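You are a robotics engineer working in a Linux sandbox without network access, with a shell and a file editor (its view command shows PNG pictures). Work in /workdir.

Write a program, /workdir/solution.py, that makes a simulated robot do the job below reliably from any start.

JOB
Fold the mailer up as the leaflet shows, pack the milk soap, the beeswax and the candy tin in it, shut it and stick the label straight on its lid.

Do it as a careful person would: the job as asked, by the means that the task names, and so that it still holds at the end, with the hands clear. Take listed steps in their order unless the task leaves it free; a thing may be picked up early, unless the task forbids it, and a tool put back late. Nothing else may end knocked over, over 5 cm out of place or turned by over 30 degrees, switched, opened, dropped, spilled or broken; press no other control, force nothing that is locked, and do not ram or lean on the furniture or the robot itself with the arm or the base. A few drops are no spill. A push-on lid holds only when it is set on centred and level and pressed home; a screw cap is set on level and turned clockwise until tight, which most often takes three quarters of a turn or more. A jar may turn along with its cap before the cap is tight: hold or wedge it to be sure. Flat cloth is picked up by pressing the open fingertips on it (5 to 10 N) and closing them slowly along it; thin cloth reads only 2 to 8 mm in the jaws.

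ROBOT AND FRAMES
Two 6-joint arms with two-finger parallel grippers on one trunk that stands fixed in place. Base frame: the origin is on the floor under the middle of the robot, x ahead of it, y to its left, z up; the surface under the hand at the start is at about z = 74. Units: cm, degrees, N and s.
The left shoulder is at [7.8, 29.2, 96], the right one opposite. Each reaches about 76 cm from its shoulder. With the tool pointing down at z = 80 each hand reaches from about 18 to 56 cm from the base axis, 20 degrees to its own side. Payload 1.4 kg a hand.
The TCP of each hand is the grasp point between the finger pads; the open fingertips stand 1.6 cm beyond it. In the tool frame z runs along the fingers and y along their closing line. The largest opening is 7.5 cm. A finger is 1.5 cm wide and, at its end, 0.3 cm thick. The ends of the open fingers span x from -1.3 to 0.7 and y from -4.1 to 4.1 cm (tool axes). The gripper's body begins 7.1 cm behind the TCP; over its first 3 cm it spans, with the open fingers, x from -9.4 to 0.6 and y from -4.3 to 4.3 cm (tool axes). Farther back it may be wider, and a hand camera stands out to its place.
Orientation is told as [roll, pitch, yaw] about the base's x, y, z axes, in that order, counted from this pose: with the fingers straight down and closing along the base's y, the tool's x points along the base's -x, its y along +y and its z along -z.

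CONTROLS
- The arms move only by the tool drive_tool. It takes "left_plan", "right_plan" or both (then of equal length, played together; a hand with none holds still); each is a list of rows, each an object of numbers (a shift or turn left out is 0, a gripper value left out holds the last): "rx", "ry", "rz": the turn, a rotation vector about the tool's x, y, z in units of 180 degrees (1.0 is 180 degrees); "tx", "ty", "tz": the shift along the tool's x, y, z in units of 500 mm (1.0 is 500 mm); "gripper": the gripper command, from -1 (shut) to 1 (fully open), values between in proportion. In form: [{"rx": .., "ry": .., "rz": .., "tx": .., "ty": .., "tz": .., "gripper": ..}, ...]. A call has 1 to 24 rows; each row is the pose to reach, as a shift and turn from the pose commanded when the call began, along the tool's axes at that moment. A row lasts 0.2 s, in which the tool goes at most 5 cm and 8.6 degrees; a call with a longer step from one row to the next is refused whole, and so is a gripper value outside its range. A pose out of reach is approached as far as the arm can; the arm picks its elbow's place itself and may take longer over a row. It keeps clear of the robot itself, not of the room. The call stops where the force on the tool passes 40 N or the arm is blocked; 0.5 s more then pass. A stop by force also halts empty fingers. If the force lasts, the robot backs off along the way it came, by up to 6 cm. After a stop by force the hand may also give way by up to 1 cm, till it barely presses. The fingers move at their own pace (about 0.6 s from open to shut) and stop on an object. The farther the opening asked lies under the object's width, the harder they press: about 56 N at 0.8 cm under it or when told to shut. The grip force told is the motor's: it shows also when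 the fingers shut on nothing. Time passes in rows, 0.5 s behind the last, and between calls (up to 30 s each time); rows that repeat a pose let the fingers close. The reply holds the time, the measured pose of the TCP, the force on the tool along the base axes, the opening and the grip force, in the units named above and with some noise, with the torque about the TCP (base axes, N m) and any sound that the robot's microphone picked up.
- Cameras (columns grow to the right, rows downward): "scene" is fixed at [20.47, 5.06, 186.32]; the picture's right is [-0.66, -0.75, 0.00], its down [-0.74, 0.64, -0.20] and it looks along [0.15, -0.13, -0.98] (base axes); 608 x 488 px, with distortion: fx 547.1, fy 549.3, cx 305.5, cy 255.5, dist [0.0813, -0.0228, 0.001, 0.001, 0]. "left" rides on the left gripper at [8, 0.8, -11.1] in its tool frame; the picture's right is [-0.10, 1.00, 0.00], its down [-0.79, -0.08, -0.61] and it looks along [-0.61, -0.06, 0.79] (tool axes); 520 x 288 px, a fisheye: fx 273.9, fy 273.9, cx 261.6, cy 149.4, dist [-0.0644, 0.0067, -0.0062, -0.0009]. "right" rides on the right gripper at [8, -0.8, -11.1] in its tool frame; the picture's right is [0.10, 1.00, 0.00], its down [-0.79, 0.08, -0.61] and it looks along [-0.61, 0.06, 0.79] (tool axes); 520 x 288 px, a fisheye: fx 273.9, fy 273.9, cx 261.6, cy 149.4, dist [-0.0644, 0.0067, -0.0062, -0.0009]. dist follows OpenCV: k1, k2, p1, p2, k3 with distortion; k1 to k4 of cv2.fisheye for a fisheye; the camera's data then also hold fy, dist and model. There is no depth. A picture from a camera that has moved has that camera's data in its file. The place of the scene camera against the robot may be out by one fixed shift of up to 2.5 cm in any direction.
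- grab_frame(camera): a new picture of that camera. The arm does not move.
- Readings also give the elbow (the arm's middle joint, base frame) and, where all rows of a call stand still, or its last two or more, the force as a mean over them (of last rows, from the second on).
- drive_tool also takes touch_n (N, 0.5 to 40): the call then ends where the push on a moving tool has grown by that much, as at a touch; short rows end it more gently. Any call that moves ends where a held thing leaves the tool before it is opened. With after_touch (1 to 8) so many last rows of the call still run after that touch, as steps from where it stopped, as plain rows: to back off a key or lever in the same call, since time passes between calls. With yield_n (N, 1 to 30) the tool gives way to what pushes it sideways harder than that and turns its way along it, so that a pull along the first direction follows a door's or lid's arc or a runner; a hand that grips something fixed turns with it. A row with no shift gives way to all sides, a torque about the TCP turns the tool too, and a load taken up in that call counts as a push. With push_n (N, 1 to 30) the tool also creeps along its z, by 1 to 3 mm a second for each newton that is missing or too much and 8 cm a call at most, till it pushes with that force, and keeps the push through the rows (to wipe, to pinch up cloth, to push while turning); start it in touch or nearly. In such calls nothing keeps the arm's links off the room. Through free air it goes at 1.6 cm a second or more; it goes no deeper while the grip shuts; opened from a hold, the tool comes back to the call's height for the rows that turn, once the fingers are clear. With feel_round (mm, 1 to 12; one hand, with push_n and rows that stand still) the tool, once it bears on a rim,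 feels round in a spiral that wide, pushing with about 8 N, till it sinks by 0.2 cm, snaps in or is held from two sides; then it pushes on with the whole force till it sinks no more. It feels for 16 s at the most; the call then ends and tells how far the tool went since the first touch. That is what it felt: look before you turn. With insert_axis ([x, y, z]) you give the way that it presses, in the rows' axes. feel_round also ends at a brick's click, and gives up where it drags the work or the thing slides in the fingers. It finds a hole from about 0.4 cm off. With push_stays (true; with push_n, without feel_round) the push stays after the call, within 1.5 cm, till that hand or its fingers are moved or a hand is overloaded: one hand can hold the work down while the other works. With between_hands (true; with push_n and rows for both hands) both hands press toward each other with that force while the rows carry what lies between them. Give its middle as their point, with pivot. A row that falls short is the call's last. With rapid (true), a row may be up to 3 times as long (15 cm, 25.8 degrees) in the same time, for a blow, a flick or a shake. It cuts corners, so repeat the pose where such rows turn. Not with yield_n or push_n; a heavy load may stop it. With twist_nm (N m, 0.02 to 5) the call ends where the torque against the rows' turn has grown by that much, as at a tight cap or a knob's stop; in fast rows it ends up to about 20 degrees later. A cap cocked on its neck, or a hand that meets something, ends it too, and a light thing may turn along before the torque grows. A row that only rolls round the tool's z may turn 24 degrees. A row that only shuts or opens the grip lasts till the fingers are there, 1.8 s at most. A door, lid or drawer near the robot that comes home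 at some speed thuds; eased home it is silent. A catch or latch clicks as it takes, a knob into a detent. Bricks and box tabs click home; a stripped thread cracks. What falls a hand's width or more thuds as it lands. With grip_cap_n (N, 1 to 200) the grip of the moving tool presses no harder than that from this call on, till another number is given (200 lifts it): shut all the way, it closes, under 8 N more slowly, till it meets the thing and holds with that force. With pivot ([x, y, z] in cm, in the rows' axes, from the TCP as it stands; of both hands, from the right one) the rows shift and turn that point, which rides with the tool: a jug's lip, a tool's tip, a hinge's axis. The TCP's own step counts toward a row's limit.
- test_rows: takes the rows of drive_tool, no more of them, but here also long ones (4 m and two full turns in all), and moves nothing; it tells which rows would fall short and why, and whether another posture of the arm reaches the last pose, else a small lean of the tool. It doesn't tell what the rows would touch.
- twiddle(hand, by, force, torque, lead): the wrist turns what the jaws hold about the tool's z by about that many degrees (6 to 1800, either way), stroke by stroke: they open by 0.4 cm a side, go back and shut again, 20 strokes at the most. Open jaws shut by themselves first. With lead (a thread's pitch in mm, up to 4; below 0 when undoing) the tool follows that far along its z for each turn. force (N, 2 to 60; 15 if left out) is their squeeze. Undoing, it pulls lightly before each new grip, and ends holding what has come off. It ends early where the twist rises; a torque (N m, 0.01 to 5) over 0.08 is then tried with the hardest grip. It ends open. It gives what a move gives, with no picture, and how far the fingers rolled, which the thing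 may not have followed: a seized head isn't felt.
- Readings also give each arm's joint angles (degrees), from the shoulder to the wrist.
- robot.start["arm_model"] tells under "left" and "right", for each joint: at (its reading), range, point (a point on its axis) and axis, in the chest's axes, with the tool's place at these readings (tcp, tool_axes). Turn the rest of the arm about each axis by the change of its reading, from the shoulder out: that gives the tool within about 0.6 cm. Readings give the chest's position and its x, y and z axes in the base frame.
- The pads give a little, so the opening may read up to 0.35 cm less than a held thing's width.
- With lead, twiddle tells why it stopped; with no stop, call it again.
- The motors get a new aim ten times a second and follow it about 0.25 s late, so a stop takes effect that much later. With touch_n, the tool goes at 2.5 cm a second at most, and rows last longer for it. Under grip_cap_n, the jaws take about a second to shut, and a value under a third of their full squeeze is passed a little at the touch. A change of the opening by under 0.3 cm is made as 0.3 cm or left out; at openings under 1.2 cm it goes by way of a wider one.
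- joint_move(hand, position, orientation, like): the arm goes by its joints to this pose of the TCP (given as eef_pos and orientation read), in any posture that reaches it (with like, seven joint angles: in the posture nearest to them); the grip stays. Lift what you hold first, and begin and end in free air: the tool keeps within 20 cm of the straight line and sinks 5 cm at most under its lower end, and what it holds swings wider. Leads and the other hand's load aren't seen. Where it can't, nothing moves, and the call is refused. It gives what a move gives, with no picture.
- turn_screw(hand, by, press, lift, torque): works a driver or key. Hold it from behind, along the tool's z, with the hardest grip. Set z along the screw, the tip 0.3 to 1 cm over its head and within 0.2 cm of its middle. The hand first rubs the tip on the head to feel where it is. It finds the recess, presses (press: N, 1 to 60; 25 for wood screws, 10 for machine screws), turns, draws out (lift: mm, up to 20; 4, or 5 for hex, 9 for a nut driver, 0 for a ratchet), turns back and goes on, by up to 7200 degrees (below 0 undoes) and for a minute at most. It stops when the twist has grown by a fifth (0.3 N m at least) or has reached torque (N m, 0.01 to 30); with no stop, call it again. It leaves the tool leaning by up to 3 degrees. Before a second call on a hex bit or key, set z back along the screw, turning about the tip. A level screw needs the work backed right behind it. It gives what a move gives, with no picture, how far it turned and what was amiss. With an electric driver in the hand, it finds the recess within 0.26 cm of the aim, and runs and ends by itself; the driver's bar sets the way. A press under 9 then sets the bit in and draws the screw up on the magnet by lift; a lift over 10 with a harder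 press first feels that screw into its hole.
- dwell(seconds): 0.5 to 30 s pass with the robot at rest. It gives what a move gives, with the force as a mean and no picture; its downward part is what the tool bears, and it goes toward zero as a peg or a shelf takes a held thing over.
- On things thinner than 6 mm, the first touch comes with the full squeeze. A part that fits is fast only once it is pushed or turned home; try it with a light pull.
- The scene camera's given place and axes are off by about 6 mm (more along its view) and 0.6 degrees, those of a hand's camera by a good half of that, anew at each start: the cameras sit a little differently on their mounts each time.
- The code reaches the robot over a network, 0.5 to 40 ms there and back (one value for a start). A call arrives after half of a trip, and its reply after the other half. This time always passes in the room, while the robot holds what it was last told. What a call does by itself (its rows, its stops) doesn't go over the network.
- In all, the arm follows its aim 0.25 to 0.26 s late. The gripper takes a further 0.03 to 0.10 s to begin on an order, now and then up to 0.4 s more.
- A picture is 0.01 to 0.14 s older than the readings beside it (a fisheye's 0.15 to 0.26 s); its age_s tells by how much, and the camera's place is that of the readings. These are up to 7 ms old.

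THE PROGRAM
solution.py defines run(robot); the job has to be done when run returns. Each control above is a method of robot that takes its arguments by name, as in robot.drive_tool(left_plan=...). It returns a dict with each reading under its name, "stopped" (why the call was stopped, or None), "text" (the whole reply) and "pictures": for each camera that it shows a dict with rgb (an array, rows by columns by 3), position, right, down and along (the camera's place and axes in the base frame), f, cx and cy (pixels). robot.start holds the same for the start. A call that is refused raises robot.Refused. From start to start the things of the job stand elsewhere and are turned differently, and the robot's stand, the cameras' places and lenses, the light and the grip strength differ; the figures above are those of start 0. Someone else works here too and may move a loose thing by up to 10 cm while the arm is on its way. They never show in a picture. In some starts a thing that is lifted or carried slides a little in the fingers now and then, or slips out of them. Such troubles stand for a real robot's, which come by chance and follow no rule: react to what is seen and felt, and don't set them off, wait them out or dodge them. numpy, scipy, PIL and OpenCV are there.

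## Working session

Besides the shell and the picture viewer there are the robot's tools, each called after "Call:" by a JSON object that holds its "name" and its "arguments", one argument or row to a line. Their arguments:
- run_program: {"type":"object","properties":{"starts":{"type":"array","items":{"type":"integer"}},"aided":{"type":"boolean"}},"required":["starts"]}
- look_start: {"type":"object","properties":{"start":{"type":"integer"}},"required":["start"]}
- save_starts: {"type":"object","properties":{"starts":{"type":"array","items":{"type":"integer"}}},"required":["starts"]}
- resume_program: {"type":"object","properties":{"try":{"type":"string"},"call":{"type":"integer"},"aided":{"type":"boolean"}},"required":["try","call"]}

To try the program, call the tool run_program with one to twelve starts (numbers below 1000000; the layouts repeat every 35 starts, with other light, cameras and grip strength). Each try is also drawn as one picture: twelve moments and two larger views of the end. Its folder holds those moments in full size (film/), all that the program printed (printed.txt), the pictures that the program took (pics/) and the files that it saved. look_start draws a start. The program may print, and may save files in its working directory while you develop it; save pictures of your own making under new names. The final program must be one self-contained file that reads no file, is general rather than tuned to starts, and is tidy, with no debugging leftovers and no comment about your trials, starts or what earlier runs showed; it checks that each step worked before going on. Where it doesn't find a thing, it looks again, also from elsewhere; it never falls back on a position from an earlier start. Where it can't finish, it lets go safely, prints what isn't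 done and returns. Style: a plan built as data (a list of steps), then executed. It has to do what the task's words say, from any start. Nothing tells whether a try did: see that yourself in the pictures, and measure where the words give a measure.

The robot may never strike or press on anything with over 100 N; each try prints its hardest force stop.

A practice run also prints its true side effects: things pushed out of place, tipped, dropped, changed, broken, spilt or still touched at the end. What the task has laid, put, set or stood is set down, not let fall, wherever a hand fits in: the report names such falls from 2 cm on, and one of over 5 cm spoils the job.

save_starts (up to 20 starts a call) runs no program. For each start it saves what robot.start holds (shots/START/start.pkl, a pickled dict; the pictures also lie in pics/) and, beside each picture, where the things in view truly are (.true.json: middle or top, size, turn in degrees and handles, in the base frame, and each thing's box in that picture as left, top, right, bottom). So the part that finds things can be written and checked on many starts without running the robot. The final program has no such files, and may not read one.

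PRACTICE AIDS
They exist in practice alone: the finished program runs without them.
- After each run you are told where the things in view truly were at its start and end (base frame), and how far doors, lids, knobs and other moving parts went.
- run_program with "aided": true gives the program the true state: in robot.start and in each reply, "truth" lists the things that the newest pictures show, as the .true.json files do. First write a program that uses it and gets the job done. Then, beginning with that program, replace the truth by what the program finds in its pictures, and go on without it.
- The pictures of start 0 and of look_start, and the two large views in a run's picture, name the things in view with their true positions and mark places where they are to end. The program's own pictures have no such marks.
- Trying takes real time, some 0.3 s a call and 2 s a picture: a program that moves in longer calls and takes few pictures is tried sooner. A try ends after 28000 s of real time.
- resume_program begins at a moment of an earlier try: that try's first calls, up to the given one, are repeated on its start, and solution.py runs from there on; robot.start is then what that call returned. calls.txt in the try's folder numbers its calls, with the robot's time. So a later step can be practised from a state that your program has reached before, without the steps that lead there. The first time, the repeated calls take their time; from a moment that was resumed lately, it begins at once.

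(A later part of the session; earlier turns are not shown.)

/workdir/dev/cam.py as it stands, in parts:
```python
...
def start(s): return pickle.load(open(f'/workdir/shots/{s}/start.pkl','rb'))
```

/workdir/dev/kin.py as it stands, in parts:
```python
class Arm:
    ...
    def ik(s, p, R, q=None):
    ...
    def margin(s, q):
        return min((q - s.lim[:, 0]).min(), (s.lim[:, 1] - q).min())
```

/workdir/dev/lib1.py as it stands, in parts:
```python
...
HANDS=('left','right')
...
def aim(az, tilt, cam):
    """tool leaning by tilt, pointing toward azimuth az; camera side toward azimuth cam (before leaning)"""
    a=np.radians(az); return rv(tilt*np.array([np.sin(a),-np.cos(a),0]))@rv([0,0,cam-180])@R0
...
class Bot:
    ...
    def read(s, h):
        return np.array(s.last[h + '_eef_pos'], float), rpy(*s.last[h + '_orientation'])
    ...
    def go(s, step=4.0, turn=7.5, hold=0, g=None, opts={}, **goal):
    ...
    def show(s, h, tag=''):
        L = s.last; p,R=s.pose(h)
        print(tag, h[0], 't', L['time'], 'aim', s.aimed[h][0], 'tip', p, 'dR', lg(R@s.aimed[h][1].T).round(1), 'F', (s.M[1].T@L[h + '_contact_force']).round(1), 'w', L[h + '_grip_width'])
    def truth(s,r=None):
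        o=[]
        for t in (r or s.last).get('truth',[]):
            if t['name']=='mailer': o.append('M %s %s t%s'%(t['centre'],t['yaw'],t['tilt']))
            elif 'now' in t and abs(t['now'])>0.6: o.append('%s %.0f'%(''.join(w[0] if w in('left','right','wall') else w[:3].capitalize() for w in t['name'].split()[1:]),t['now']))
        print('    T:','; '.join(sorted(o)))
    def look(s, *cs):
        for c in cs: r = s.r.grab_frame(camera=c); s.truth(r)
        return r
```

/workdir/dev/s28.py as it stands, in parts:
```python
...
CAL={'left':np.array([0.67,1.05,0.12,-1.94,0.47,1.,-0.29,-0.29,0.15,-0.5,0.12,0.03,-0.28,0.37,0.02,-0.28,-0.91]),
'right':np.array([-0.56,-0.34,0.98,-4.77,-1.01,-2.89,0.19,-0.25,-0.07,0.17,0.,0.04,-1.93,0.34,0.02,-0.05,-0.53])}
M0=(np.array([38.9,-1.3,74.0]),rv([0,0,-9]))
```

Call:
{"name": "run_program", "arguments": {
  "starts": [28],
  "aided": true
}}

```text
start 28: the program ran to its end; ended at 21 s after 27 calls; force stops 0; side effects: order box is still touched; picture: runs/007_start28/film.png
truly, at the start (base frame, cm): mailer middle [38.9, -1.3, 74.1], turned -99.0 degrees; milk soap middle [42.3, 24.6, 75.0], turned -20.0 degrees; mailer inside top [39.3, -1.3, 74.3], turned -99.0 degrees; beeswax middle [56.7, 21.8, 74.8], turned -180.0 degrees; candy tin middle [59.3, 37.0, 74.9], turned -98.0 degrees; label middle [55.8, -31.3, 81.5], turned -74.0 degrees; mailer right inner wall middle [35.9, -20.8, 74.1], turned to 0.0 degrees (shut 90.0, open 0.0); mailer right wall top middle [36.5, -17.3, 74.1], turned to 0.0 degrees (shut 90.0, open 0.0); mailer right outer wall middle [37.0, -13.7, 74.1], turned to -0.0 degrees (shut 90.0, open 0.0); label feeder middle [59.4, -30.2, 77.7], turned -74.0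 degrees; mailer right front ear middle [28.5, -11.3, 74.1], turned to -0.0 degrees (shut 90.0, open 0.0); mailer right back ear middle [45.8, -14.0, 74.1], turned to 0.0 degrees (shut 90.0, open 0.0)
truly, at the end (base frame, cm): mailer middle [39.4, 0.9, 74.1], turned -99.0 degrees; milk soap middle [42.4, 26.1, 75.0], turned -9.0 degrees; mailer inside top [39.8, 0.8, 74.3], turned -99.0 degrees; beeswax middle [56.7, 21.8, 74.8], turned -180.0 degrees; candy tin middle [59.3, 37.0, 74.9], turned -98.0 degrees; label middle [55.8, -31.3, 81.5], turned -74.0 degrees; mailer right inner wall middle [36.5, -18.6, 74.2], turned to 0.0 degrees (shut 90.0, open 0.0); mailer right wall top middle [37.0, -15.1, 74.2], turned to -0.0 degrees (shut 90.0, open 0.0); mailer left outer wall middle [41.3, 13.3, 74.2], turned to 0.0 degrees (shut 90.0, open 0.0); mailer back wall middle [48.2, -0.5, 74.1], turned to -0.0 degrees (shut 90.0, open 0.0); mailer front wall middle [30.6, 2.2, 74.2], turned to 0.0 degrees (shut 90.0, open 0.0); mailer right outer wall middle [37.5, -11.6, 74.2], turned to 0.0 degrees (shut 90.0, open 0.0); mailer left back ear middle [49.8, 10.9, 74.2], turned to 0.0 degrees (shut 90.0, open 0.0); mailer left front ear middle [32.4, 13.5, 74.2], turned to 0.0 degrees (shut 90.0, open 0.0); mailer left wall top middle [41.8, 16.9, 74.2], turned to 0.0 degrees (shut 90.0, open 0.0); mailer right back ear middle [46.4, -11.8, 74.2], turned to 0.0 degrees (shut 90.0, open 0.0)
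truly, parts that move: mailer right inner wall turns from 90 (shut) to 0 (open) degrees: 0 at the start, 0 to 0 on the way, 0 at the end; mailer right wall top turns from 90 (shut) to 0 (open) degrees: 0 at the start, 0 to 0 on the way, -0 at the end; mailer right outer wall turns from 90 (shut) to 0 (open) degrees: -0 at the start, -0 to 0.1 on the way, 0 at the end; mailer right front ear turns from 90 (shut) to 0 (open) degrees: -0 at the start, -0 to -0 on the way, -0 at the end; mailer right back ear turns from 90 (shut) to 0 (open) degrees: 0 at the start, 0 to 0 on the way, 0 at the end; mailer left outer wall turns from 90 (shut) to 0 (open) degrees: -0 at the start, -0 to -0 on the way, 0 at the end; mailer front wall turns from 90 (shut) to 0 (open) degrees: 0 at the start, 0 to 0 on the way, 0 at the end; mailer back wall turns from 90 (shut) to 0 (open) degrees: -0 at the start, -0 to -0 on the way, -0 at the end
 l t 5.7 aim [0.  4.  0.5] tip [0.18 4.2  1.  ] dR [ 0.2 -0.7 -0.2] F [-0.8 -0.2  1.3] w 0.0
 l t 6.4 aim [0. 4. 0.] tip [0.2  4.27 0.5 ] dR [ 0.2 -0.6 -0.1] F [-0.3  0.1  2. ] w 0.0
 l t 7.1 aim [ 0.   4.  -0.5] tip [0.24 4.14 0.28] dR [ 0.1 -0.7 -0.1] F [-1.6  2.2  2.3] w 0.0
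 l t 7.8 aim [ 0.  4. -1.] tip [0.24 4.14 0.25] dR [ 0.1 -0.7 -0.1] F [-0.9  0.8  4.2] w 0.0
 l t 8.6 aim [ 0.   4.  -1.5] tip [0.25 4.12 0.22] dR [ 0.1 -0.6 -0.1] F [-1.6  1.9  6.1] w 0.0
[-0.    1.16  1.66]
 r t 9.5 aim [ -0.   -23.34   3.66] tip [  0.25 -23.76   3.67] dR [-0.6 -0.5  0.3] F [ 0.1 -0.9  1. ] w 3.81
 r t 10.2 aim [ -0.   -23.34   2.66] tip [  0.19 -23.73   2.6 ] dR [-0.6 -0.5  0.3] F [-0.4 -0.1  0.1] w 3.81
 r t 10.9 aim [ -0.   -23.34   2.16] tip [  0.1  -23.7    2.16] dR [-0.6 -0.2  0.3] F [ 0.1 -0.4  0.7] w 3.81
 r t 11.6 aim [ -0.   -23.34   1.66] tip [ -0.03 -23.7    1.87] dR [-0.4  0.2  0.2] F [-0.7  0.1  1.3] w 3.81
 r t 12.3 aim [ -0.   -23.34   1.16] tip [  0.01 -23.67   1.86] dR [-0.3  0.2  0.1] F [-2.9 -1.8  3.7] w 3.78
    T: M [38.9, -1.3, 74.1] -99.0 t0
 r t 13.2 aim [ -0.   -22.34   1.16] tip [  0.33 -23.23   1.87] dR [ 0.3  0.7 -1.6] F [ 0.8 -4.5  2.6] w 3.78
    T: M [38.9, -1.3, 74.1] -99.0 t0
 r t 14.2 aim [ -0.   -21.34   1.16] tip [  0.53 -22.33   1.85] dR [ 0.2  0.3 -1.8] F [ 2.2 -6.5  2.9] w 3.78
    T: M [38.9, -1.3, 74.1] -99.0 t0
 r t 15.1 aim [ -0.   -20.34   1.16] tip [  0.53 -21.3    1.82] dR [ 0.1  0.  -1.7] F [ 0.6 -7.2  6.3] w 3.78
    T: M [38.9, -1.2, 74.1] -99.0 t0
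 r t 16.0 aim [ -0.   -19.34   1.16] tip [  0.71 -20.43   1.8 ] dR [ 0.2  0.1 -1.8] F [ 1.5 -6.9  4.2] w 3.78
    T: M [39.1, -0.3, 74.1] -99.0 t0
 r t 16.9 aim [ -0.   -18.34   1.16] tip [  0.88 -19.5    1.84] dR [ 0.4 -0.  -2. ] F [ 0.8 -8.7  5.6] w 3.78
    T: M [39.3, 0.6, 74.1] -99.0 t0
    T: M [39.3, 0.6, 74.1] -99.0 t0
 r t 18.0 aim [ -0.   -18.34   2.16] tip [  0.42 -19.18   1.82] dR [-0.6  0.  -1.1] F [ 1.4 -5.2  2.5] w 3.81
    T: M [39.4, 0.9, 74.1] -99.0 t0
 r t 18.9 aim [ -0.   -18.34   3.16] tip [  0.13 -18.77   2.35] dR [-1.1  0.  -0.1] F [ 0.8 -1.3 -1.2] w 3.81
    T: M [39.4, 0.9, 74.1] -99.0 t0
 r t 19.9 aim [ -0.   -18.34   4.16] tip [  0.05 -18.76   3.46] dR [-1.1  0.2 -0.1] F [ 1.1 -0.5 -0.7] w 3.81
    T: M [39.4, 0.9, 74.1] -99.0 t0
 r t 21.0 aim [ -0.   -18.34   5.66] tip [ -0.   -18.75   4.89] dR [-1.1  0.3 -0.1] F [ 2.1 -0.5 -1.2] w 3.81
    T: M [39.4, 0.9, 74.1] -99.0 t0
    T: M [39.4, 0.9, 74.1] -99.0 t0
    T: M [39.4, 0.9, 74.1] -99.0 t0
```

```bash
cd /workdir/dev; cat > e5.py <<'E'
def run(robot):
    b=Bot(robot,CAL,M0); b.look('scene')
    RL=aim(-90,20,160); RR=aim(90,20,180)
    b.go(left=([0,4,10],RL),right=([0,-26,10],RR),g={'left':-1,'right':-1})
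    b.go(left=([0,4,1],RL)); b.go(step=1,left=([0,4,-4.5],RL)); b.show('left')
    for RR,g,push in ((aim(90,25,180),-1,2.5),(aim(90,15,90),-1,2.5),(aim(90,8,180),0,2.5)):
        off=RR@[0,1.875*(g+1)+0.15,0]*(g>-1); off*=np.sign(off[2]); print('off',off)
        P=lambda y,z:(np.array([0,y,z])+off,RR)
        b.go(right=P(-24,3),g=g); b.go(right=P(-24,-0.2)); b.show('right')
        b.go(step=0.7,right=P(-22.8+push,0)); b.show('right'); b.show('left'); b.truth()
        for z in (0.5,1,1.5,2.2,3):
            b.go(step=0.5,right=P(-22.8+push,z)); b.show('right'); b.truth()
        b.look('right','scene')
        if any(t.get('now',0)>4 for t in b.last['truth']): break
E
cat lib1.py kin.py s28.py e5.py > ../solution.py
```

```text
(no output)
```

Call:
{"name": "run_program", "arguments": {
  "starts": [28],
  "aided": true
}}

```text
start 28: the program ran to its end; ended at 33 s after 34 calls; force stops 0; side effects: order box is still touched; order box right inner is still touched; picture: runs/008_start28/film.png
truly, at the start (base frame, cm): mailer middle [38.9, -1.3, 74.1], turned -99.0 degrees; milk soap middle [42.3, 24.6, 75.0], turned -20.0 degrees; mailer inside top [39.3, -1.3, 74.3], turned -99.0 degrees; beeswax middle [56.7, 21.8, 74.8], turned -180.0 degrees; candy tin middle [59.3, 37.0, 74.9], turned -98.0 degrees; label middle [55.8, -31.3, 81.5], turned -74.0 degrees; mailer right inner wall middle [35.9, -20.8, 74.1], turned to 0.0 degrees (shut 90.0, open 0.0); mailer right wall top middle [36.5, -17.3, 74.1], turned to 0.0 degrees (shut 90.0, open 0.0); mailer right outer wall middle [37.0, -13.7, 74.1], turned to -0.0 degrees (shut 90.0, open 0.0); label feeder middle [59.4, -30.2, 77.7], turned -74.0 degrees; mailer right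 front ear middle [28.5, -11.3, 74.1], turned to -0.0 degrees (shut 90.0, open 0.0); mailer right back ear middle [45.8, -14.0, 74.1], turned to 0.0 degrees (shut 90.0, open 0.0)
truly, at the end (base frame, cm): mailer middle [38.9, -1.3, 74.1], turned -99.0 degrees; milk soap middle [42.3, 24.6, 75.0], turned -20.0 degrees; mailer inside top [39.3, -1.4, 74.3], turned -99.0 degrees; beeswax middle [56.7, 21.8, 74.8], turned -180.0 degrees; candy tin middle [59.3, 37.0, 74.9], turned -98.0 degrees; label middle [55.8, -31.3, 81.5], turned -74.0 degrees; mailer right inner wall middle [36.0, -20.6, 75.7], turned to 4.4 degrees (shut 90.0, open 0.0); mailer right wall top middle [36.5, -17.3, 74.9], turned to 4.8 degrees (shut 90.0, open 0.0); mailer left outer wall middle [40.8, 11.2, 74.1], turned to 0.0 degrees (shut 90.0, open 0.0); mailer right outer wall middle [37.0, -13.7, 74.5], turned to 5.6 degrees (shut 90.0, open 0.0); mailer back wall middle [47.7, -2.6, 74.1], turned to 0.0 degrees (shut 90.0, open 0.0); mailer front wall middle [30.1, 0.0, 74.2], turned to 0.0 degrees (shut 90.0, open 0.0); mailer left back ear middle [49.3, 8.8, 74.1], turned to 0.0 degrees (shut 90.0, open 0.0); mailer left front ear middle [32.0, 11.4, 74.2], turned to 0.0 degrees (shut 90.0, open 0.0); mailer left wall top middle [41.3, 14.7, 74.1], turned to -0.0 degrees (shut 90.0, open 0.0); mailer right back ear middle [45.8, -14.0, 74.2], turned to -0.0 degrees (shut 90.0, open 0.0)
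truly, parts that move: mailer right inner wall turns from 90 (shut) to 0 (open) degrees: 0 at the start, 0 to 4.4 on the way, 4.4 at the end; mailer right wall top turns from 90 (shut) to 0 (open) degrees: 0 at the start, 0 to 4.8 on the way, 4.8 at the end; mailer right outer wall turns from 90 (shut) to 0 (open) degrees: -0 at the start, -0 to 5.6 on the way, 5.6 at the end; mailer right front ear turns from 90 (shut) to 0 (open) degrees: -0 at the start, -0 to -0 on the way, -0 at the end; mailer right back ear turns from 90 (shut) to 0 (open) degrees: 0 at the start, 0 to 0 on the way, -0 at the end; mailer left outer wall turns from 90 (shut) to 0 (open) degrees: -0 at the start, -0 to -0 on the way, 0 at the end; mailer front wall turns from 90 (shut) to 0 (open) degrees: 0 at the start, 0 to 0 on the way, 0 at the end; mailer back wall turns from 90 (shut) to 0 (open) degrees: -0 at the start, -0 to -0 on the way, 0 at the end
.3, 74.1] -99.0 t0
off [0. 0. 0.]
 r t 17.4 aim [  0.  -24.   -0.2] tip [  0.09 -23.81   0.31] dR [ 0.2 -0.7  0.4] F [0.1 0.6 1.6] w 0.0
 r t 19.1 aim [  0.  -20.3   0. ] tip [  0.07 -22.64   0.17] dR [-3.1  0.7 -1.4] F [ -2.6 -11.9  12.9] w 0.0
 l t 19.1 aim [ 0.   4.  -4.5] tip [0.22 4.14 0.02] dR [-1.5  1.1  0.8] F [-3.3  5.3 18.9] w 0.0
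    T: M [38.9, -1.3, 74.1] -99.0 t0
 r t 19.8 aim [  0.  -20.3   0.5] tip [  0.07 -22.64   0.18] dR [-3.6  0.8 -1.5] F [-1.2 -9.4  7.7] w 0.0
    T: M [38.9, -1.3, 74.1] -99.0 t0
 r t 20.5 aim [  0.  -20.3   1. ] tip [ -0.24 -20.82   0.51] dR [-1.4  0.5  0.2] F [ 2.6 -0.2 -1.3] w 0.0
    T: M [38.9, -1.3, 74.1] -99.0 t0
 r t 21.2 aim [  0.  -20.3   1.5] tip [ -0.19 -20.65   0.92] dR [-0.9  0.3  0. ] F [ 0.2 -0.6  0.3] w 0.0
    T: M [38.9, -1.3, 74.1] -99.0 t0
 r t 22.1 aim [  0.  -20.3   2.2] tip [ -0.32 -20.61   1.56] dR [-0.9  0.5 -0. ] F [-0.6 -0.4 -1.5] w 0.0
    T: M [38.9, -1.3, 74.1] -99.0 t0
 r t 23.1 aim [  0.  -20.3   3. ] tip [ -0.3  -20.61   2.19] dR [-0.9  0.6 -0. ] F [ 0.2  0.1 -0.7] w 0.0
    T: M [38.9, -1.3, 74.1] -99.0 t0
    T: M [38.9, -1.3, 74.1] -99.0 t0
    T: M [38.9, -1.3, 74.1] -99.0 t0
off [-0.    2.01  0.28]
 r t 26.9 aim [ -0.   -21.99   0.08] tip [  0.4  -21.89   0.42] dR [ 0.3 -0.5 -0.5] F [ 1.2 -0.3 -0.4] w 3.81
 r t 28.6 aim [ -0.   -18.29   0.28] tip [ -0.17 -20.6    0.09] dR [-4.4  0.2  0.1] F [-0.7 -6.4  0.8] w 3.86
 l t 28.6 aim [ 0.   4.  -4.5] tip [0.21 4.13 0.02] dR [-1.7  1.2  0.9] F [-3.2  5.9 18.1] w 0.0
    T: M [38.9, -1.3, 74.1] -99.0 t0
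 r t 29.6 aim [ -0.   -18.29   0.78] tip [ -0.17 -20.6    0.1 ] dR [-4.5  0.2  0.1] F [ 1.2 -6.1 -0.4] w 3.86
    T: M [38.9, -1.3, 74.1] -99.0 t0
 r t 30.3 aim [ -0.   -18.29   1.28] tip [ -0.2  -20.63   0.4 ] dR [-4.5  0.3  0.1] F [ 1.3 -5.3 -2. ] w 3.84
    T: M [38.9, -1.3, 74.1] -99.0 t0; rOutw 1
 r t 31.0 aim [ -0.   -18.29   1.78] tip [ -0.18 -20.59   0.91] dR [-4.5  0.3  0.1] F [ 0.6 -4.2 -1.7] w 3.84
    T: M [38.9, -1.3, 74.1] -99.0 t0; rInnw 1; rOutw 2; rwTop 2
 r t 31.9 aim [ -0.   -18.29   2.48] tip [ -0.2  -20.55   1.53] dR [-4.5  0.3  0.2] F [ 1.2 -4.5 -1. ] w 3.84
    T: M [38.9, -1.3, 74.1] -99.0 t0; rInnw 3; rOutw 4; rwTop 3
 r t 32.8 aim [ -0.   -18.29   3.28] tip [ -0.19 -20.41   2.49] dR [-4.3  0.2  0.2] F [ 0.3 -3.3 -1.4] w 3.84
    T: M [38.9, -1.3, 74.1] -99.0 t0; rInnw 4; rOutw 6; rwTop 5
    T: M [38.9, -1.3, 74.1] -99.0 t0; rInnw 4; rOutw 6; rwTop 5
    T: M [38.9, -1.3, 74.1] -99.0 t0; rInnw 4; rOutw 6; rwTop 5
```

```bash
cd /workdir/dev
cat > e6.py <<'E'
def run(robot):
    b=Bot(robot,CAL,M0); b.look('scene')
    RL=aim(-100,35,160); RR=aim(0,8,90)
    b.go(left=([3,6,10],RL),right=([-15,-5,10],RR),g={'left':-1,'right':0})
    b.go(left=([3,6,1],RL)); b.go(step=1,left=([3,6,-3.5],RL)); b.show('left')
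    off=RR@[0,1.875+0.15,0]; off*=np.sign(off[2]); print('off',off)
    RR=aim(0,8,90); off=-off
    off=RR@[0,1.875+0.15,0]; off*=np.sign(off[2])
    # the outer finger works; inner one is 3.75 nearer to the box
    off=RR@[0,1.875+0.15,0]; off*=np.sign(off[2])
    P=lambda x,z:(np.array([x,-5,z])+off,RR)
    b.go(right=P(-13.3,3)); b.go(right=P(-13.3,-0.2)); b.show('right')
    b.go(step=0.7,right=P(-9.6,0)); b.show('right'); b.truth()
    b.go(step=0.5,right=[P(-9.6,2),P(-9,3.5)]); b.show('right'); b.truth(); b.look('right')
    b.go(step=0.7,g={'right':1},right=[(np.array([-9,-5,3.5])+off*1.93,RR)]); b.show('right'); b.truth()
    b.look('scene')
    off=off*1.93
    for x,z in ((-8.5,3.5),(-6,4),(-4,4)):
        b.go(step=0.7,right=P(x,z),hold=2); b.show('right'); b.truth()
        b.go(step=1.5,right=P(-12,z),hold=2); b.truth()
    b.go(right=P(-12,10)); RR=aim(0,25,90); off=off*0
    b.go(right=P(-13,10),g={'right':-1}); b.go(right=P(-13,4))
    for x,z in ((-4,4),(-2.5,4),(-1.5,3),(-1,1.5)):
        b.go(step=0.7,right=[P(-6,4),P(x,z)],hold=2); b.show('right'); b.truth()
        b.go(step=1.5,right=[P(-6,4),P(-12,4)],hold=2); b.truth()
    b.last=robot.dwell(seconds=10); b.truth()
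    b.look('right','scene')
E
cat lib1.py kin.py s28.py e6.py > ../solution.py
```

```text
(no output)
```

Call:
{"name": "run_program", "arguments": {
  "starts": [28],
  "aided": true
}}

```text
start 28: the program ran to its end; ended at 63 s after 31 calls; force stops 0; side effects: order box is still touched; picture: runs/009_start28/film.png
truly, at the start (base frame, cm): mailer middle [38.9, -1.3, 74.1], turned -99.0 degrees; milk soap middle [42.3, 24.6, 75.0], turned -20.0 degrees; mailer inside top [39.3, -1.3, 74.3], turned -99.0 degrees; beeswax middle [56.7, 21.8, 74.8], turned -180.0 degrees; candy tin middle [59.3, 37.0, 74.9], turned -98.0 degrees; label middle [55.8, -31.3, 81.5], turned -74.0 degrees; mailer right inner wall middle [35.9, -20.8, 74.1], turned to 0.0 degrees (shut 90.0, open 0.0); mailer right wall top middle [36.5, -17.3, 74.1], turned to 0.0 degrees (shut 90.0, open 0.0); mailer right outer wall middle [37.0, -13.7, 74.1], turned to -0.0 degrees (shut 90.0, open 0.0); label feeder middle [59.4, -30.2, 77.7], turned -74.0 degrees; mailer right front ear middle [28.5, -11.3, 74.1], turned to -0.0 degrees (shut 90.0, open 0.0); mailer right back ear middle [45.8, -14.0, 74.1], turned to 0.0 degrees (shut 90.0, open 0.0)
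truly, at the end (base frame, cm): mailer middle [39.2, -1.8, 74.1], turned -97.0 degrees; milk soap middle [42.3, 24.6, 75.0], turned -20.0 degrees; mailer inside top [39.6, -1.9, 74.3], turned -97.0 degrees; beeswax middle [56.7, 21.8, 74.8], turned -180.0 degrees; candy tin middle [59.3, 37.0, 74.9], turned -98.0 degrees; label middle [55.8, -31.3, 81.5], turned -74.0 degrees; mailer left outer wall middle [40.7, 10.7, 74.1], turned to 0.0 degrees (shut 90.0, open 0.0); mailer left back ear middle [49.3, 8.6, 74.2], turned to 0.0 degrees (shut 90.0, open 0.0); mailer right front ear middle [29.1, -12.2, 74.2], turned to 0.0 degrees (shut 90.0, open 0.0); mailer front wall middle [30.4, -0.7, 74.2], turned to 0.1 degrees (shut 90.0, open 0.0); mailer back wall middle [48.0, -2.9, 74.1], turned to 0.0 degrees (shut 90.0, open 0.0); mailer left wall top middle [41.1, 14.3, 74.2], turned to 0.0 degrees (shut 90.0, open 0.0); mailer left inner wall middle [41.6, 17.8, 74.2], turned to -0.0 degrees (shut 90.0, open 0.0); mailer left front ear middle [31.9, 10.7, 74.2], turned to 0.0 degrees (shut 90.0, open 0.0); mailer left lid wing middle [58.0, 6.6, 74.2], turned to 0.0 degrees (shut 90.0, open 0.0); mailer right outer wall middle [37.7, -14.3, 74.2], turned to -0.0 degrees (shut 90.0, open 0.0)
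truly, parts that move: mailer right inner wall turns from 90 (shut) to 0 (open) degrees: 0 at the start, 0 to 0 on the way, 0 at the end; mailer right wall top turns from 90 (shut) to 0 (open) degrees: 0 at the start, 0 to 0 on the way, 0 at the end; mailer right outer wall turns from 90 (shut) to 0 (open) degrees: -0 at the start, -0 to -0 on the way, -0 at the end; mailer right front ear turns from 90 (shut) to 0 (open) degrees: -0 at the start, -0 to -0 on the way, 0 at the end; mailer right back ear turns from 90 (shut) to 0 (open) degrees: 0 at the start, 0 to 0 on the way, 0 at the end; mailer left outer wall turns from 90 (shut) to 0 (open) degrees: -0 at the start, -0 to -0 on the way, 0 at the end; mailer left back ear turns from 90 (shut) to 0 (open) degrees: 0 at the start, 0 to 0 on the way, 0 at the end; mailer back wall turns from 90 (shut) to 0 (open) degrees: -0 at the start, -0 to -0 on the way, 0 at the end
782847258718733 [ 49.79  17.67 136.64  16.05 111.49 118.  ]
UNREACHABLE right 4.346850688487236 [ 49.13  18.02 136.08  16.06 111.36 118.  ]
UNREACHABLE right 5.121176284344746 [ 48.48  18.39 135.51  16.09 111.24 118.  ]
UNREACHABLE right 5.9010436826312285 [ 47.86  18.77 134.91  16.14 111.11 118.  ]
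UNREACHABLE right 6.6862391312729 [ 47.25  19.16 134.3   16.21 110.99 118.  ]
UNREACHABLE right 7.476553603582129 [ 46.66  19.56 133.67  16.29 110.86 118.  ]
UNREACHABLE right 7.212208192582808 [ 45.72  20.76 133.    15.44 110.62 118.  ]
UNREACHABLE right 6.954343260424249 [ 44.79  21.95 132.3   14.63 110.38 118.  ]
UNREACHABLE right 6.702869967512498 [ 43.89  23.15 131.56  13.87 110.15 118.  ]
UNREACHABLE right 6.457690024395375 [ 43.01  24.35 130.78  13.16 109.91 118.  ]
UNREACHABLE right 6.218697015682339 [ 42.14  25.55 129.97  12.49 109.67 118.  ]
UNREACHABLE right 5.9857776381047865 [ 41.3   26.74 129.11  11.88 109.44 118.  ]
UNREACHABLE right 5.758812850236082 [ 40.48  27.94 128.22  11.32 109.21 118.  ]
UNREACHABLE right 5.537678933119868 [ 39.67  29.14 127.29  10.8  108.97 118.  ]
UNREACHABLE right 5.537678933119853 [ 39.67  29.14 127.29  10.8  108.97 118.  ]
UNREACHABLE right 5.537678933119867 [ 39.67  29.14 127.29  10.8  108.97 118.  ]
 r t 50.3 aim [-1.  -5.   1.5] tip [-2.41 -5.9   1.23] dR [-9.5  0.  18.4] F [-1.1 -1.5  0.9] w 0.0
    T: M [39.2, -1.8, 74.1] -97.0 t0
UNREACHABLE right 5.985777638104775 [ 41.3   26.74 129.11  11.88 109.44 118.  ]
UNREACHABLE right 6.457690024395375 [ 43.01  24.35 130.78  13.16 109.91 118.  ]
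UNREACHABLE right 6.954343260424232 [ 44.79  21.95 132.3   14.63 110.38 118.  ]
UNREACHABLE right 7.4765536035821265 [ 46.66  19.56 133.67  16.29 110.86 118.  ]
UNREACHABLE right 8.140905214437899 [ 49.02  18.19 135.55  16.62 111.44 118.  ]
UNREACHABLE right 8.844139961999083 [ 51.5   16.88 137.27  17.12 112.   118.  ]
UNREACHABLE right 9.586487206817338 [ 54.1   15.64 138.83  17.78 112.55 118.  ]
UNREACHABLE right 10.367497160299147 [ 56.81  14.48 140.21  18.62 113.08 118.  ]
UNREACHABLE right 10.367497160299143 [ 56.81  14.48 140.21  18.62 113.08 118.  ]
UNREACHABLE right 10.36749716029915 [ 56.81  14.48 140.21  18.62 113.08 118.  ]
  >> ["right hand out of reach, approached as far as the arm can: row 8 (row 8: the arm would meet the robot's body; short by 1.6 cm and 3.0 degrees)"]
    T: M [39.2, -1.8, 74.1] -97.0 t0
    T: M [39.2, -1.8, 74.1] -97.0 t0
    T: M [39.2, -1.8, 74.1] -97.0 t0
    T: M [39.2, -1.8, 74.1] -97.0 t0
```

```bash
cd /workdir; cat $(ls -d runs/0* | tail -1)/printed.txt | head -24
```

```text
    T: M [38.9, -1.3, 74.1] -99.0 t0
UNREACHABLE right 2.8935574345174917 [ 41.93  -1.7  132.17  49.02  96.26 118.  ]
UNREACHABLE right 6.422074665378811 [ 47.65   1.85 130.53  47.6   96.94 118.  ]
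UNREACHABLE right 9.741015550995929 [ 52.59   5.74 128.25  46.5   97.52 118.  ]
 l t 6.2 aim [ 3.   6.  -3.5] tip [3.31 5.94 0.15] dR [-2.6  1.1  1.1] F [-0.1  5.2 11.9] w 0.0
off [2.01 0.   0.28]
UNREACHABLE right 8.906465836040422 [ 49.54  12.3  129.82  38.03  97.32 118.  ]
UNREACHABLE right 8.120516056078547 [ 46.67  19.73 130.02  30.09  97.12 118.  ]
UNREACHABLE right 8.132375166497047 [ 46.71  25.77 131.61  22.46  97.12 118.  ]
 r t 7.9 aim [-11.29  -5.     0.08] tip [-13.18  -5.88   0.27] dR [-3.6 -0.2 29.7] F [-0.3 -0.2  1.2] w 3.81
UNREACHABLE right 7.877084685127072 [ 45.78  26.24 130.68  22.82  97.05 118.  ]
UNREACHABLE right 7.627317978250526 [ 44.87  26.73 129.73  23.2   96.98 118.  ]
UNREACHABLE right 7.383030048384317 [ 43.97  27.23 128.75  23.59  96.92 118.  ]
UNREACHABLE right 7.144166834306622 [ 43.1   27.74 127.74  23.99  96.85 118.  ]
UNREACHABLE right 6.910666168608078 [ 42.25  28.26 126.72  24.41  96.78 118.  ]
UNREACHABLE right 6.682458695154184 [ 41.41  28.79 125.66  24.85  96.71 118.  ]
 r t 9.6 aim [-7.59 -5.    0.28] tip [-10.31  -6.07   0.07] dR [-3.7  1.4 25.2] F [-2.7 -1.9  1.3] w 3.81
    T: M [39.1, -1.7, 74.1] -97.0 t0
UNREACHABLE right 6.6808538860338444 [ 41.4   27.89 125.48  25.94  96.71 118.  ]
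UNREACHABLE right 6.679249378482188 [ 41.4   26.99 125.27  27.04  96.71 118.  ]
UNREACHABLE right 6.677645172451603 [ 41.39  26.12 125.04  28.14  96.71 118.  ]
UNREACHABLE right 6.676041267894574 [ 41.39  25.26 124.79  29.25  96.71 118.  ]
UNREACHABLE right 6.620192210781883 [ 41.18  24.79 124.33  30.16  96.69 118.  ]
UNREACHABLE right 6.564664837827187 [ 40.98  24.33 123.86  31.07  96.67 118.  ]
```

```bash
cd /workdir/dev; cat > dry.py <<'E'
import sys,pickle,numpy as np
src=open('/workdir/solution.py').read(); G={}; exec(src,G)
rv,lg,rpy,Rot,R0=G['rv'],G['lg'],G['rpy'],G['Rot'],G['R0']
class Fake:
    class Refused(Exception): pass
    def __init__(s,st):
        s.start=st; s.L=dict(st); s.arm={h:G['Arm'](st['arm_model'][h]) for h in('left','right')}
        s.P={h:(np.array(st[h+'_eef_pos']),rpy(*st[h+'_orientation'])) for h in s.arm}
    def drive_tool(s,**a):
        L=dict(s.L); n=0
        for h,A in s.arm.items():
            if h+'_plan' in a:
                p0,Ra=s.P[h]; q=np.array(L[h+'_joint angles'])[A.idx]; n=len(a[h+'_plan'])
                for r in a[h+'_plan']:
                    p=p0+Ra@[r['tx'],r['ty'],r['tz']]*50; R=Ra@rv(np.array([r['rx'],r['ry'],r['rz']])*180); q,e=A.ik(p,R,q)
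                    if 'gripper' in r: L[h+'_grip_width']=3.75*(r['gripper']+1)
                s.P[h]=(p,R); L[h+'_eef_pos']=list(p); L[h+'_orientation']=list(Rot.from_matrix(R@R0).as_euler('xyz',degrees=True)); L[h+'_joint angles']=list(np.insert(q,2,0))
        L['time']=round(L['time']+n*.2+.5,1); L['text']='time'; s.L=L; return L
    def grab_frame(s,camera): return s.L
    def dwell(s,seconds): return s.L
import builtins
seen=[0]
def pr(*a,**k):
    if a and a[0]=='UNREACHABLE':
        seen[0]+=1
        if seen[0]%6==1: print(*a)
G['print']=pr
f=Fake(pickle.load(open(f'/workdir/shots/{sys.argv[1]}/start.pkl','rb'))); G['run'](f); print('dry ok, unreachable rows',seen[0],'time',f.L['time'])
E
cat > e6.py <<'E'
def run(robot):
    b=Bot(robot,CAL,M0); b.look('scene')
    RL=aim(-110,40,150); RR=aim(0,10,-90)
    b.go(left=([3,7,10],RL),right=([-13,-6,10],RR),g={'left':-1,'right':-1})
    b.go(left=([3,7,1],RL)); b.go(step=1,left=([3,7,-4.5],RL)); b.show('left')
    P=lambda x,z:(np.array([x,-6,z]),RR)
    b.go(right=P(-13.3,3)); b.go(right=P(-13.3,-0.2)); b.show('right')
    b.go(step=0.7,right=P(-9.8,0)); b.show('right'); b.truth()
    b.go(step=0.5,right=[P(-9.8,2),P(-9,3.5)]); b.show('right'); b.truth(); b.look('right')
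    for x,z in ((-8.5,3.5),(-6,4),(-4,4)):
        b.go(step=0.7,right=P(x,z),hold=2); b.show('right'); b.truth()
        b.go(step=1.5,right=P(-12,z-1),hold=2); b.truth()
    RR=aim(0,30,-90)
    b.go(right=P(-12,3))
    for x,z in ((-4,4),(-2.5,4),(-1.5,3),(-1,1.5)):
        b.go(step=0.7,right=[P(-6,4),P(x,z)],hold=2); b.show('right'); b.truth()
        b.go(step=1.5,right=[P(-6,4),P(-12,3)],hold=2); b.truth()
    b.last=robot.dwell(seconds=10); b.truth()
    b.look('right','scene')
E
cat lib1.py kin.py s28.py e6.py > ../solution.py; python3 dry.py 28
```

```text
dry ok, unreachable rows 0 time 50.8
```

Call:
{"name": "run_program", "arguments": {
  "starts": [28],
  "aided": true
}}

```text
start 28: the program ran to its end; ended at 62 s after 27 calls; force stops 0; side effects: order box is still touched; picture: runs/010_start28/film.png
truly, at the start (base frame, cm): mailer middle [38.9, -1.3, 74.1], turned -99.0 degrees; milk soap middle [42.3, 24.6, 75.0], turned -20.0 degrees; mailer inside top [39.3, -1.3, 74.3], turned -99.0 degrees; beeswax middle [56.7, 21.8, 74.8], turned -180.0 degrees; candy tin middle [59.3, 37.0, 74.9], turned -98.0 degrees; label middle [55.8, -31.3, 81.5], turned -74.0 degrees; mailer right inner wall middle [35.9, -20.8, 74.1], turned to 0.0 degrees (shut 90.0, open 0.0); mailer right wall top middle [36.5, -17.3, 74.1], turned to 0.0 degrees (shut 90.0, open 0.0); mailer right outer wall middle [37.0, -13.7, 74.1], turned to -0.0 degrees (shut 90.0, open 0.0); label feeder middle [59.4, -30.2, 77.7], turned -74.0 degrees; mailer right front ear middle [28.5, -11.3, 74.1], turned to -0.0 degrees (shut 90.0, open 0.0); mailer right back ear middle [45.8, -14.0, 74.1], turned to 0.0 degrees (shut 90.0, open 0.0)
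truly, at the end (base frame, cm): mailer middle [39.8, -2.2, 74.1], turned -92.0 degrees; milk soap middle [42.3, 24.6, 75.0], turned -20.0 degrees; mailer inside top [40.2, -2.2, 74.3], turned -92.0 degrees; beeswax middle [56.7, 21.8, 74.8], turned -180.0 degrees; candy tin middle [59.3, 37.0, 74.9], turned -98.0 degrees; label middle [55.8, -31.3, 81.5], turned -74.0 degrees; mailer left outer wall middle [40.3, 10.4, 74.1], turned to 0.0 degrees (shut 90.0, open 0.0); mailer left back ear middle [49.0, 9.0, 74.2], turned to 0.0 degrees (shut 90.0, open 0.0); mailer front wall middle [30.9, -1.8, 74.2], turned to 0.0 degrees (shut 90.0, open 0.0); mailer left wall top middle [40.5, 14.0, 74.2], turned to 0.0 degrees (shut 90.0, open 0.0); mailer back wall middle [48.7, -2.5, 74.1], turned to 0.0 degrees (shut 90.0, open 0.0); mailer right front ear middle [30.5, -13.3, 74.2], turned to -0.0 degrees (shut 90.0, open 0.0); mailer left inner wall middle [40.6, 17.5, 74.2], turned to -0.0 degrees (shut 90.0, open 0.0); mailer left front ear middle [31.5, 9.7, 74.2], turned to 0.0 degrees (shut 90.0, open 0.0); mailer left lid wing middle [57.9, 7.7, 74.2], turned to 0.0 degrees (shut 90.0, open 0.0); mailer lid middle [57.4, -2.9, 74.1], turned to -0.0 degrees (shut 90.0, open 0.0)
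truly, parts that move: mailer right inner wall turns from 90 (shut) to 0 (open) degrees: 0 at the start, 0 to 0 on the way, 0 at the end; mailer right wall top turns from 90 (shut) to 0 (open) degrees: 0 at the start, 0 to 0 on the way, -0 at the end; mailer right outer wall turns from 90 (shut) to 0 (open) degrees: -0 at the start, -0 to -0 on the way, 0 at the end; mailer right front ear turns from 90 (shut) to 0 (open) degrees: -0 at the start, -0 to -0 on the way, -0 at the end; mailer right back ear turns from 90 (shut) to 0 (open) degrees: 0 at the start, 0 to 0 on the way, 0 at the end; mailer left outer wall turns from 90 (shut) to 0 (open) degrees: -0 at the start, -0 to -0 on the way, 0 at the end; mailer left back ear turns from 90 (shut) to 0 (open) degrees: 0 at the start, 0 to 0 on the way, 0 at the end; mailer front wall turns from 90 (shut) to 0 (open) degrees: 0 at the start, 0 to 0 on the way, 0 at the end
    T: M [38.9, -1.3, 74.1] -99.0 t0
 l t 6.3 aim [ 3.   7.  -4.5] tip [3.3  7.1  0.11] dR [-2.5  2.1  2.2] F [-2.6  6.  13.1] w 0.0
 r t 7.9 aim [-13.3  -6.   -0.2] tip [-13.33  -5.68   0.27] dR [ 0.6  0.2 -0.1] F [-0.2  0.9  0.8] w 0.0
 r t 9.6 aim [-9.8 -6.   0. ] tip [-10.75  -6.38   0.02] dR [-0.6  1.4 -0.1] F [-3.3 -2.2  0.6] w 0.0
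    T: M [39.8, -2.1, 74.1] -92.0 t0
 r t 11.8 aim [-9.  -6.   3.5] tip [-9.67 -6.2   2.88] dR [-0.4  1.1 -0.1] F [-0.5  0.4 -0.3] w 0.0
    T: M [39.8, -2.1, 74.1] -92.0 t0
    T: M [39.8, -2.1, 74.1] -92.0 t0
 r t 12.9 aim [-8.5 -6.   3.5] tip [-9.05 -6.06  3.1 ] dR [-0.2  0.8 -0.1] F [-0.4  0.4 -0.5] w 0.0
    T: M [39.8, -2.1, 74.1] -92.0 t0
    T: M [39.8, -2.1, 74.1] -92.0 t0
 r t 17.1 aim [-6. -6.  4.] tip [-6.06 -5.9   4.16] dR [ 0.4 -0.4 -0.3] F [-0.5 -1.5  0.7] w 0.0
    T: M [39.8, -2.1, 74.1] -92.0 t0
    T: M [39.8, -2.1, 74.1] -92.0 t0
 r t 22.4 aim [-4. -6.  4.] tip [-4.16 -6.04  4.36] dR [ 0.1 -0.7 -0.1] F [-1.4 -1.5  1.1] w 0.0
    T: M [39.8, -2.1, 74.1] -92.0 t0
    T: M [39.8, -2.1, 74.1] -92.0 t0
 r t 28.9 aim [-4. -6.  4.] tip [-4.17 -6.33  4.12] dR [-0.5 -0.3 -0.3] F [-0.  -1.8  1.1] w 0.0
    T: M [39.8, -2.1, 74.1] -92.0 t0
    T: M [39.8, -2.1, 74.1] -92.0 t0
 r t 35.0 aim [-2.5 -6.   4. ] tip [-2.67 -6.16  4.17] dR [-0.4 -0.1 -0.2] F [-0.8 -2.4  0. ] w 0.0
    T: M [39.8, -2.1, 74.1] -92.0 t0
    T: M [39.8, -2.1, 74.1] -92.0 t0
 r t 41.6 aim [-1.5 -6.   3. ] tip [-1.68 -6.16  3.17] dR [-0.3 -0.3 -0.2] F [-0.4 -1.3  1.2] w 0.0
    T: M [39.8, -2.1, 74.1] -92.0 t0
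    T: M [39.8, -2.1, 74.1] -92.0 t0
 r t 48.7 aim [-1.  -6.   1.5] tip [-1.12 -6.25  1.82] dR [-0.6 -0.1 -0.1] F [-1.3 -1.4  1.5] w 0.0
    T: M [39.8, -2.1, 74.1] -92.0 t0
    T: M [39.8, -2.1, 74.1] -92.0 t0
    T: M [39.8, -2.2, 74.1] -92.0 t0
    T: M [39.8, -2.2, 74.1] -92.0 t0
    T: M [39.8, -2.2, 74.1] -92.0 t0
```

```bash
cd /workdir/dev; sed -i 's/RL=aim(-110,40,150)/RL=aim(-100,35,80)/; s/\[3,7,/[4,3,/g; s/\[-13,-6,10\]/[-13,3,10]/; s/\[x,-6,z\]/[x,3,z]/' e6.py
cat lib1.py kin.py s28.py e6.py > ../solution.py; python3 dry.py 28
```

```text
dry ok, unreachable rows 0 time 51.2
```

Call:
{"name": "run_program", "arguments": {
  "starts": [28],
  "aided": true
}}

```text
start 28: the program ran to its end; ended at 61 s after 27 calls; force stops 0; side effects: none; picture: runs/011_start28/film.png
truly, at the start (base frame, cm): mailer middle [38.9, -1.3, 74.1], turned -99.0 degrees; milk soap middle [42.3, 24.6, 75.0], turned -20.0 degrees; mailer inside top [39.3, -1.3, 74.3], turned -99.0 degrees; beeswax middle [56.7, 21.8, 74.8], turned -180.0 degrees; candy tin middle [59.3, 37.0, 74.9], turned -98.0 degrees; label middle [55.8, -31.3, 81.5], turned -74.0 degrees; mailer right inner wall middle [35.9, -20.8, 74.1], turned to 0.0 degrees (shut 90.0, open 0.0); mailer right wall top middle [36.5, -17.3, 74.1], turned to 0.0 degrees (shut 90.0, open 0.0); mailer right outer wall middle [37.0, -13.7, 74.1], turned to -0.0 degrees (shut 90.0, open 0.0); label feeder middle [59.4, -30.2, 77.7], turned -74.0 degrees; mailer right front ear middle [28.5, -11.3, 74.1], turned to -0.0 degrees (shut 90.0, open 0.0); mailer right back ear middle [45.8, -14.0, 74.1], turned to 0.0 degrees (shut 90.0, open 0.0)
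truly, at the end (base frame, cm): mailer middle [39.0, -1.3, 74.2], turned -99.0 degrees; milk soap middle [42.3, 24.6, 75.0], turned -20.0 degrees; mailer inside top [39.4, -1.3, 74.3], turned -99.0 degrees; beeswax middle [56.7, 21.8, 74.8], turned -180.0 degrees; candy tin middle [59.3, 37.0, 74.9], turned -98.0 degrees; label middle [55.8, -31.3, 81.5], turned -74.0 degrees; mailer front wall middle [30.2, 0.0, 74.2], turned to -0.0 degrees (shut 90.0, open 0.0); mailer left front ear middle [32.1, 11.4, 74.2], turned to 0.0 degrees (shut 90.0, open 0.0); mailer back wall middle [47.8, -2.6, 74.1], turned to 0.0 degrees (shut 90.0, open 0.0); mailer left back ear middle [49.4, 8.8, 74.2], turned to 0.0 degrees (shut 90.0, open 0.0); mailer left outer wall middle [40.9, 11.2, 74.2], turned to 0.0 degrees (shut 90.0, open 0.0); mailer left wall top middle [41.4, 14.7, 74.2], turned to -0.0 degrees (shut 90.0, open 0.0); mailer right front ear middle [28.6, -11.3, 74.2], turned to 0.0 degrees (shut 90.0, open 0.0); mailer lid middle [56.4, -3.9, 74.1], turned to -0.0 degrees (shut 90.0, open 0.0); mailer left lid wing middle [58.0, 6.5, 74.2], turned to 0.0 degrees (shut 90.0, open 0.0); mailer left inner wall middle [42.0, 18.2, 74.2], turned to -0.0 degrees (shut 90.0, open 0.0)
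truly, parts that move: mailer right inner wall turns from 90 (shut) to 0 (open) degrees: 0 at the start, 0 to 0 on the way, 0 at the end; mailer right wall top turns from 90 (shut) to 0 (open) degrees: 0 at the start, 0 to 0 on the way, 0 at the end; mailer right outer wall turns from 90 (shut) to 0 (open) degrees: -0 at the start, -0 to -0 on the way, 0 at the end; mailer right front ear turns from 90 (shut) to 0 (open) degrees: -0 at the start, -0 to -0 on the way, 0 at the end; mailer right back ear turns from 90 (shut) to 0 (open) degrees: 0 at the start, 0 to 0 on the way, 0 at the end; mailer front wall turns from 90 (shut) to 0 (open) degrees: 0 at the start, 0 to 0 on the way, -0 at the end; mailer back wall turns from 90 (shut) to 0 (open) degrees: -0 at the start, -0 to -0 on the way, 0 at the end; mailer left back ear turns from 90 (shut) to 0 (open) degrees: 0 at the start, 0 to 0 on the way, 0 at the end
    T: M [38.9, -1.3, 74.1] -99.0 t0
  >> ['left hand out of reach, approached as far as the arm can: row 2 (row 2: the arm would meet the other arm; short by 2.3 cm and 0.0 degrees)']
  >> ['left hand out of reach, approached as far as the arm can: row 1 (row 1: the arm would meet the other arm; short by 1.1 cm and 0.0 degrees)']
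 l t 5.5 aim [4.2  3.16 6.96] tip [4.2  3.16 6.96] dR [0. 0. 0.] F [-0.5  0.6  1. ] w 0.0
 r t 7.1 aim [-13.3   3.   -0.2] tip [-13.16   3.35   0.47] dR [ 0.6  0.1 -0.1] F [-0.6 -0.5  1.4] w 0.0
 r t 8.8 aim [-9.8  3.   0. ] tip [-10.03   3.15   0.32] dR [0.2 0.  0. ] F [-0.9 -2.8  0.5] w 0.0
    T: M [39.0, -1.3, 74.2] -99.0 t0
 r t 11.0 aim [-9.   3.   3.5] tip [-9.49  2.57  2.66] dR [-1.   0.5 -0.1] F [-0.   0.1 -1.4] w 0.0
    T: M [39.0, -1.3, 74.2] -99.0 t0
    T: M [39.0, -1.3, 74.2] -99.0 t0
 r t 12.1 aim [-8.5  3.   3.5] tip [-8.95  2.84  2.96] dR [-0.5  0.3 -0.1] F [-0.5 -0.6 -0.2] w 0.0
    T: M [39.0, -1.3, 74.2] -99.0 t0
    T: M [39.0, -1.3, 74.2] -99.0 t0
 r t 16.3 aim [-6.  3.  4.] tip [-6.13  3.08  4.19] dR [ 0.4 -0.4 -0.2] F [-1.2 -3.   0.4] w 0.0
    T: M [39.0, -1.3, 74.2] -99.0 t0
    T: M [39.0, -1.3, 74.2] -99.0 t0
 r t 21.6 aim [-4.  3.  4.] tip [-4.23  3.07  4.41] dR [ 0.5 -0.6 -0.2] F [-2.1 -2.5 -0.1] w 0.0
    T: M [39.0, -1.3, 74.2] -99.0 t0
    T: M [39.0, -1.3, 74.2] -99.0 t0
 r t 28.2 aim [-4.  3.  4.] tip [-4.21  2.83  4.3 ] dR [ 0.  -0.3 -0.1] F [-2.1 -1.1  1. ] w 0.0
    T: M [39.0, -1.3, 74.2] -99.0 t0
    T: M [39.0, -1.3, 74.2] -99.0 t0
 r t 34.2 aim [-2.5  3.   4. ] tip [-2.65  2.84  4.29] dR [-0.2 -0.4 -0.1] F [-0.3 -1.6  0.4] w 0.0
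    T: M [39.0, -1.3, 74.2] -99.0 t0
    T: M [39.0, -1.3, 74.2] -99.0 t0
 r t 40.9 aim [-1.5  3.   3. ] tip [-1.61  2.87  3.32] dR [-0.2 -0.2 -0.1] F [-1.1 -2.8  1.4] w 0.0
    T: M [39.0, -1.3, 74.2] -99.0 t0
    T: M [39.0, -1.3, 74.2] -99.0 t0
 r t 47.9 aim [-1.   3.   1.5] tip [-1.21  2.77  1.89] dR [-0.4 -0.2 -0.2] F [-2.2 -1.8  0.2] w 0.0
    T: M [39.0, -1.3, 74.2] -99.0 t0
    T: M [39.0, -1.3, 74.2] -99.0 t0
    T: M [39.0, -1.3, 74.2] -99.0 t0
    T: M [39.0, -1.3, 74.2] -99.0 t0
    T: M [39.0, -1.3, 74.2] -99.0 t0
```

```bash
cd /workdir/dev
cat > e7.py <<'E'
def run(robot):
    arms={h:Arm(robot.start['arm_model'][h]) for h in HANDS}
    cur={h:(np.array(robot.start[h+'_eef_pos']),rpy(*robot.start[h+'_orientation'])) for h in HANDS}
    def row(h,p,R):
        p0,Ra=cur[h]; t=Ra.T@(p-p0)/50; w=lg(Ra.T@R)/180
        return {k:float(v) for k,v in zip(('tx','ty','tz','rx','ry','rz'),np.r_[t,w])}
    home={'left':(np.array([35,32,92.]),R0),'right':(np.array([35,-32,92.]),R0)}
    seed=int(robot.start['left_eef_pos'][0]*100); rng=np.random.default_rng(seed)
    g=-1 if seed%2 else 1
    for f in (0.5,1):
        robot.drive_tool(**{h+'_plan':[dict(row(h,cur[h][0]+(home[h][0]-cur[h][0])*i/12,R0),gripper=g) for i in range(1,13)] for h in HANDS}); cur=dict(home); break
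    def ok(h,poses):
        A=arms[h]; q,_=A.ik(*cur[h]); p0,Ra=cur[h]
        for p,R in poses:
            w=lg(Ra.T@R)
            for f in np.linspace(.125,1,8):
                q,e=A.ik(p0+(p-p0)*f,Ra@rv(w*f),q)
                if e>.05 or A.margin(q)<3: return False
            p0,Ra=p,R
        return True
    log=[]; t0=time.time()
    while time.time()-t0<240:
        P={}; body=rng.random()<0.2
        for h,sg in (('left',1),('right',-1)):
            while 1:
                R=aim(-sg*rng.uniform(-30,160),rng.uniform(0,50),180-sg*rng.uniform(-60,140))
                e=np.array([rng.uniform(30,48),-sg*rng.uniform(0,4),rng.uniform(76,86)]); s=e+[0,sg*24,0]
                if body: s=np.array([36,sg*rng.uniform(14,25),e[2]]); e=s-[rng.uniform(12,24),0,0]
                if ok(h,[(s,R),(e,R)]): break
            P[h]=(s,e,R)
        t=time.time()
        try: r=robot.test_rows(**{h+'_plan':[row(h,P[h][0],P[h][2]),row(h,P[h][1],P[h][2])] for h in HANDS})['text']
        except robot.Refused as e: r='REF '+str(e)
        log.append((P,g,r))
        if len(log)<3: print(round(time.time()-t,1),r)
    print(len(log)); pickle.dump(log,open('log.pkl','wb'))
E
cat lib1.py kin.py e7.py > ../solution.py
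```

```text
(no output)
```

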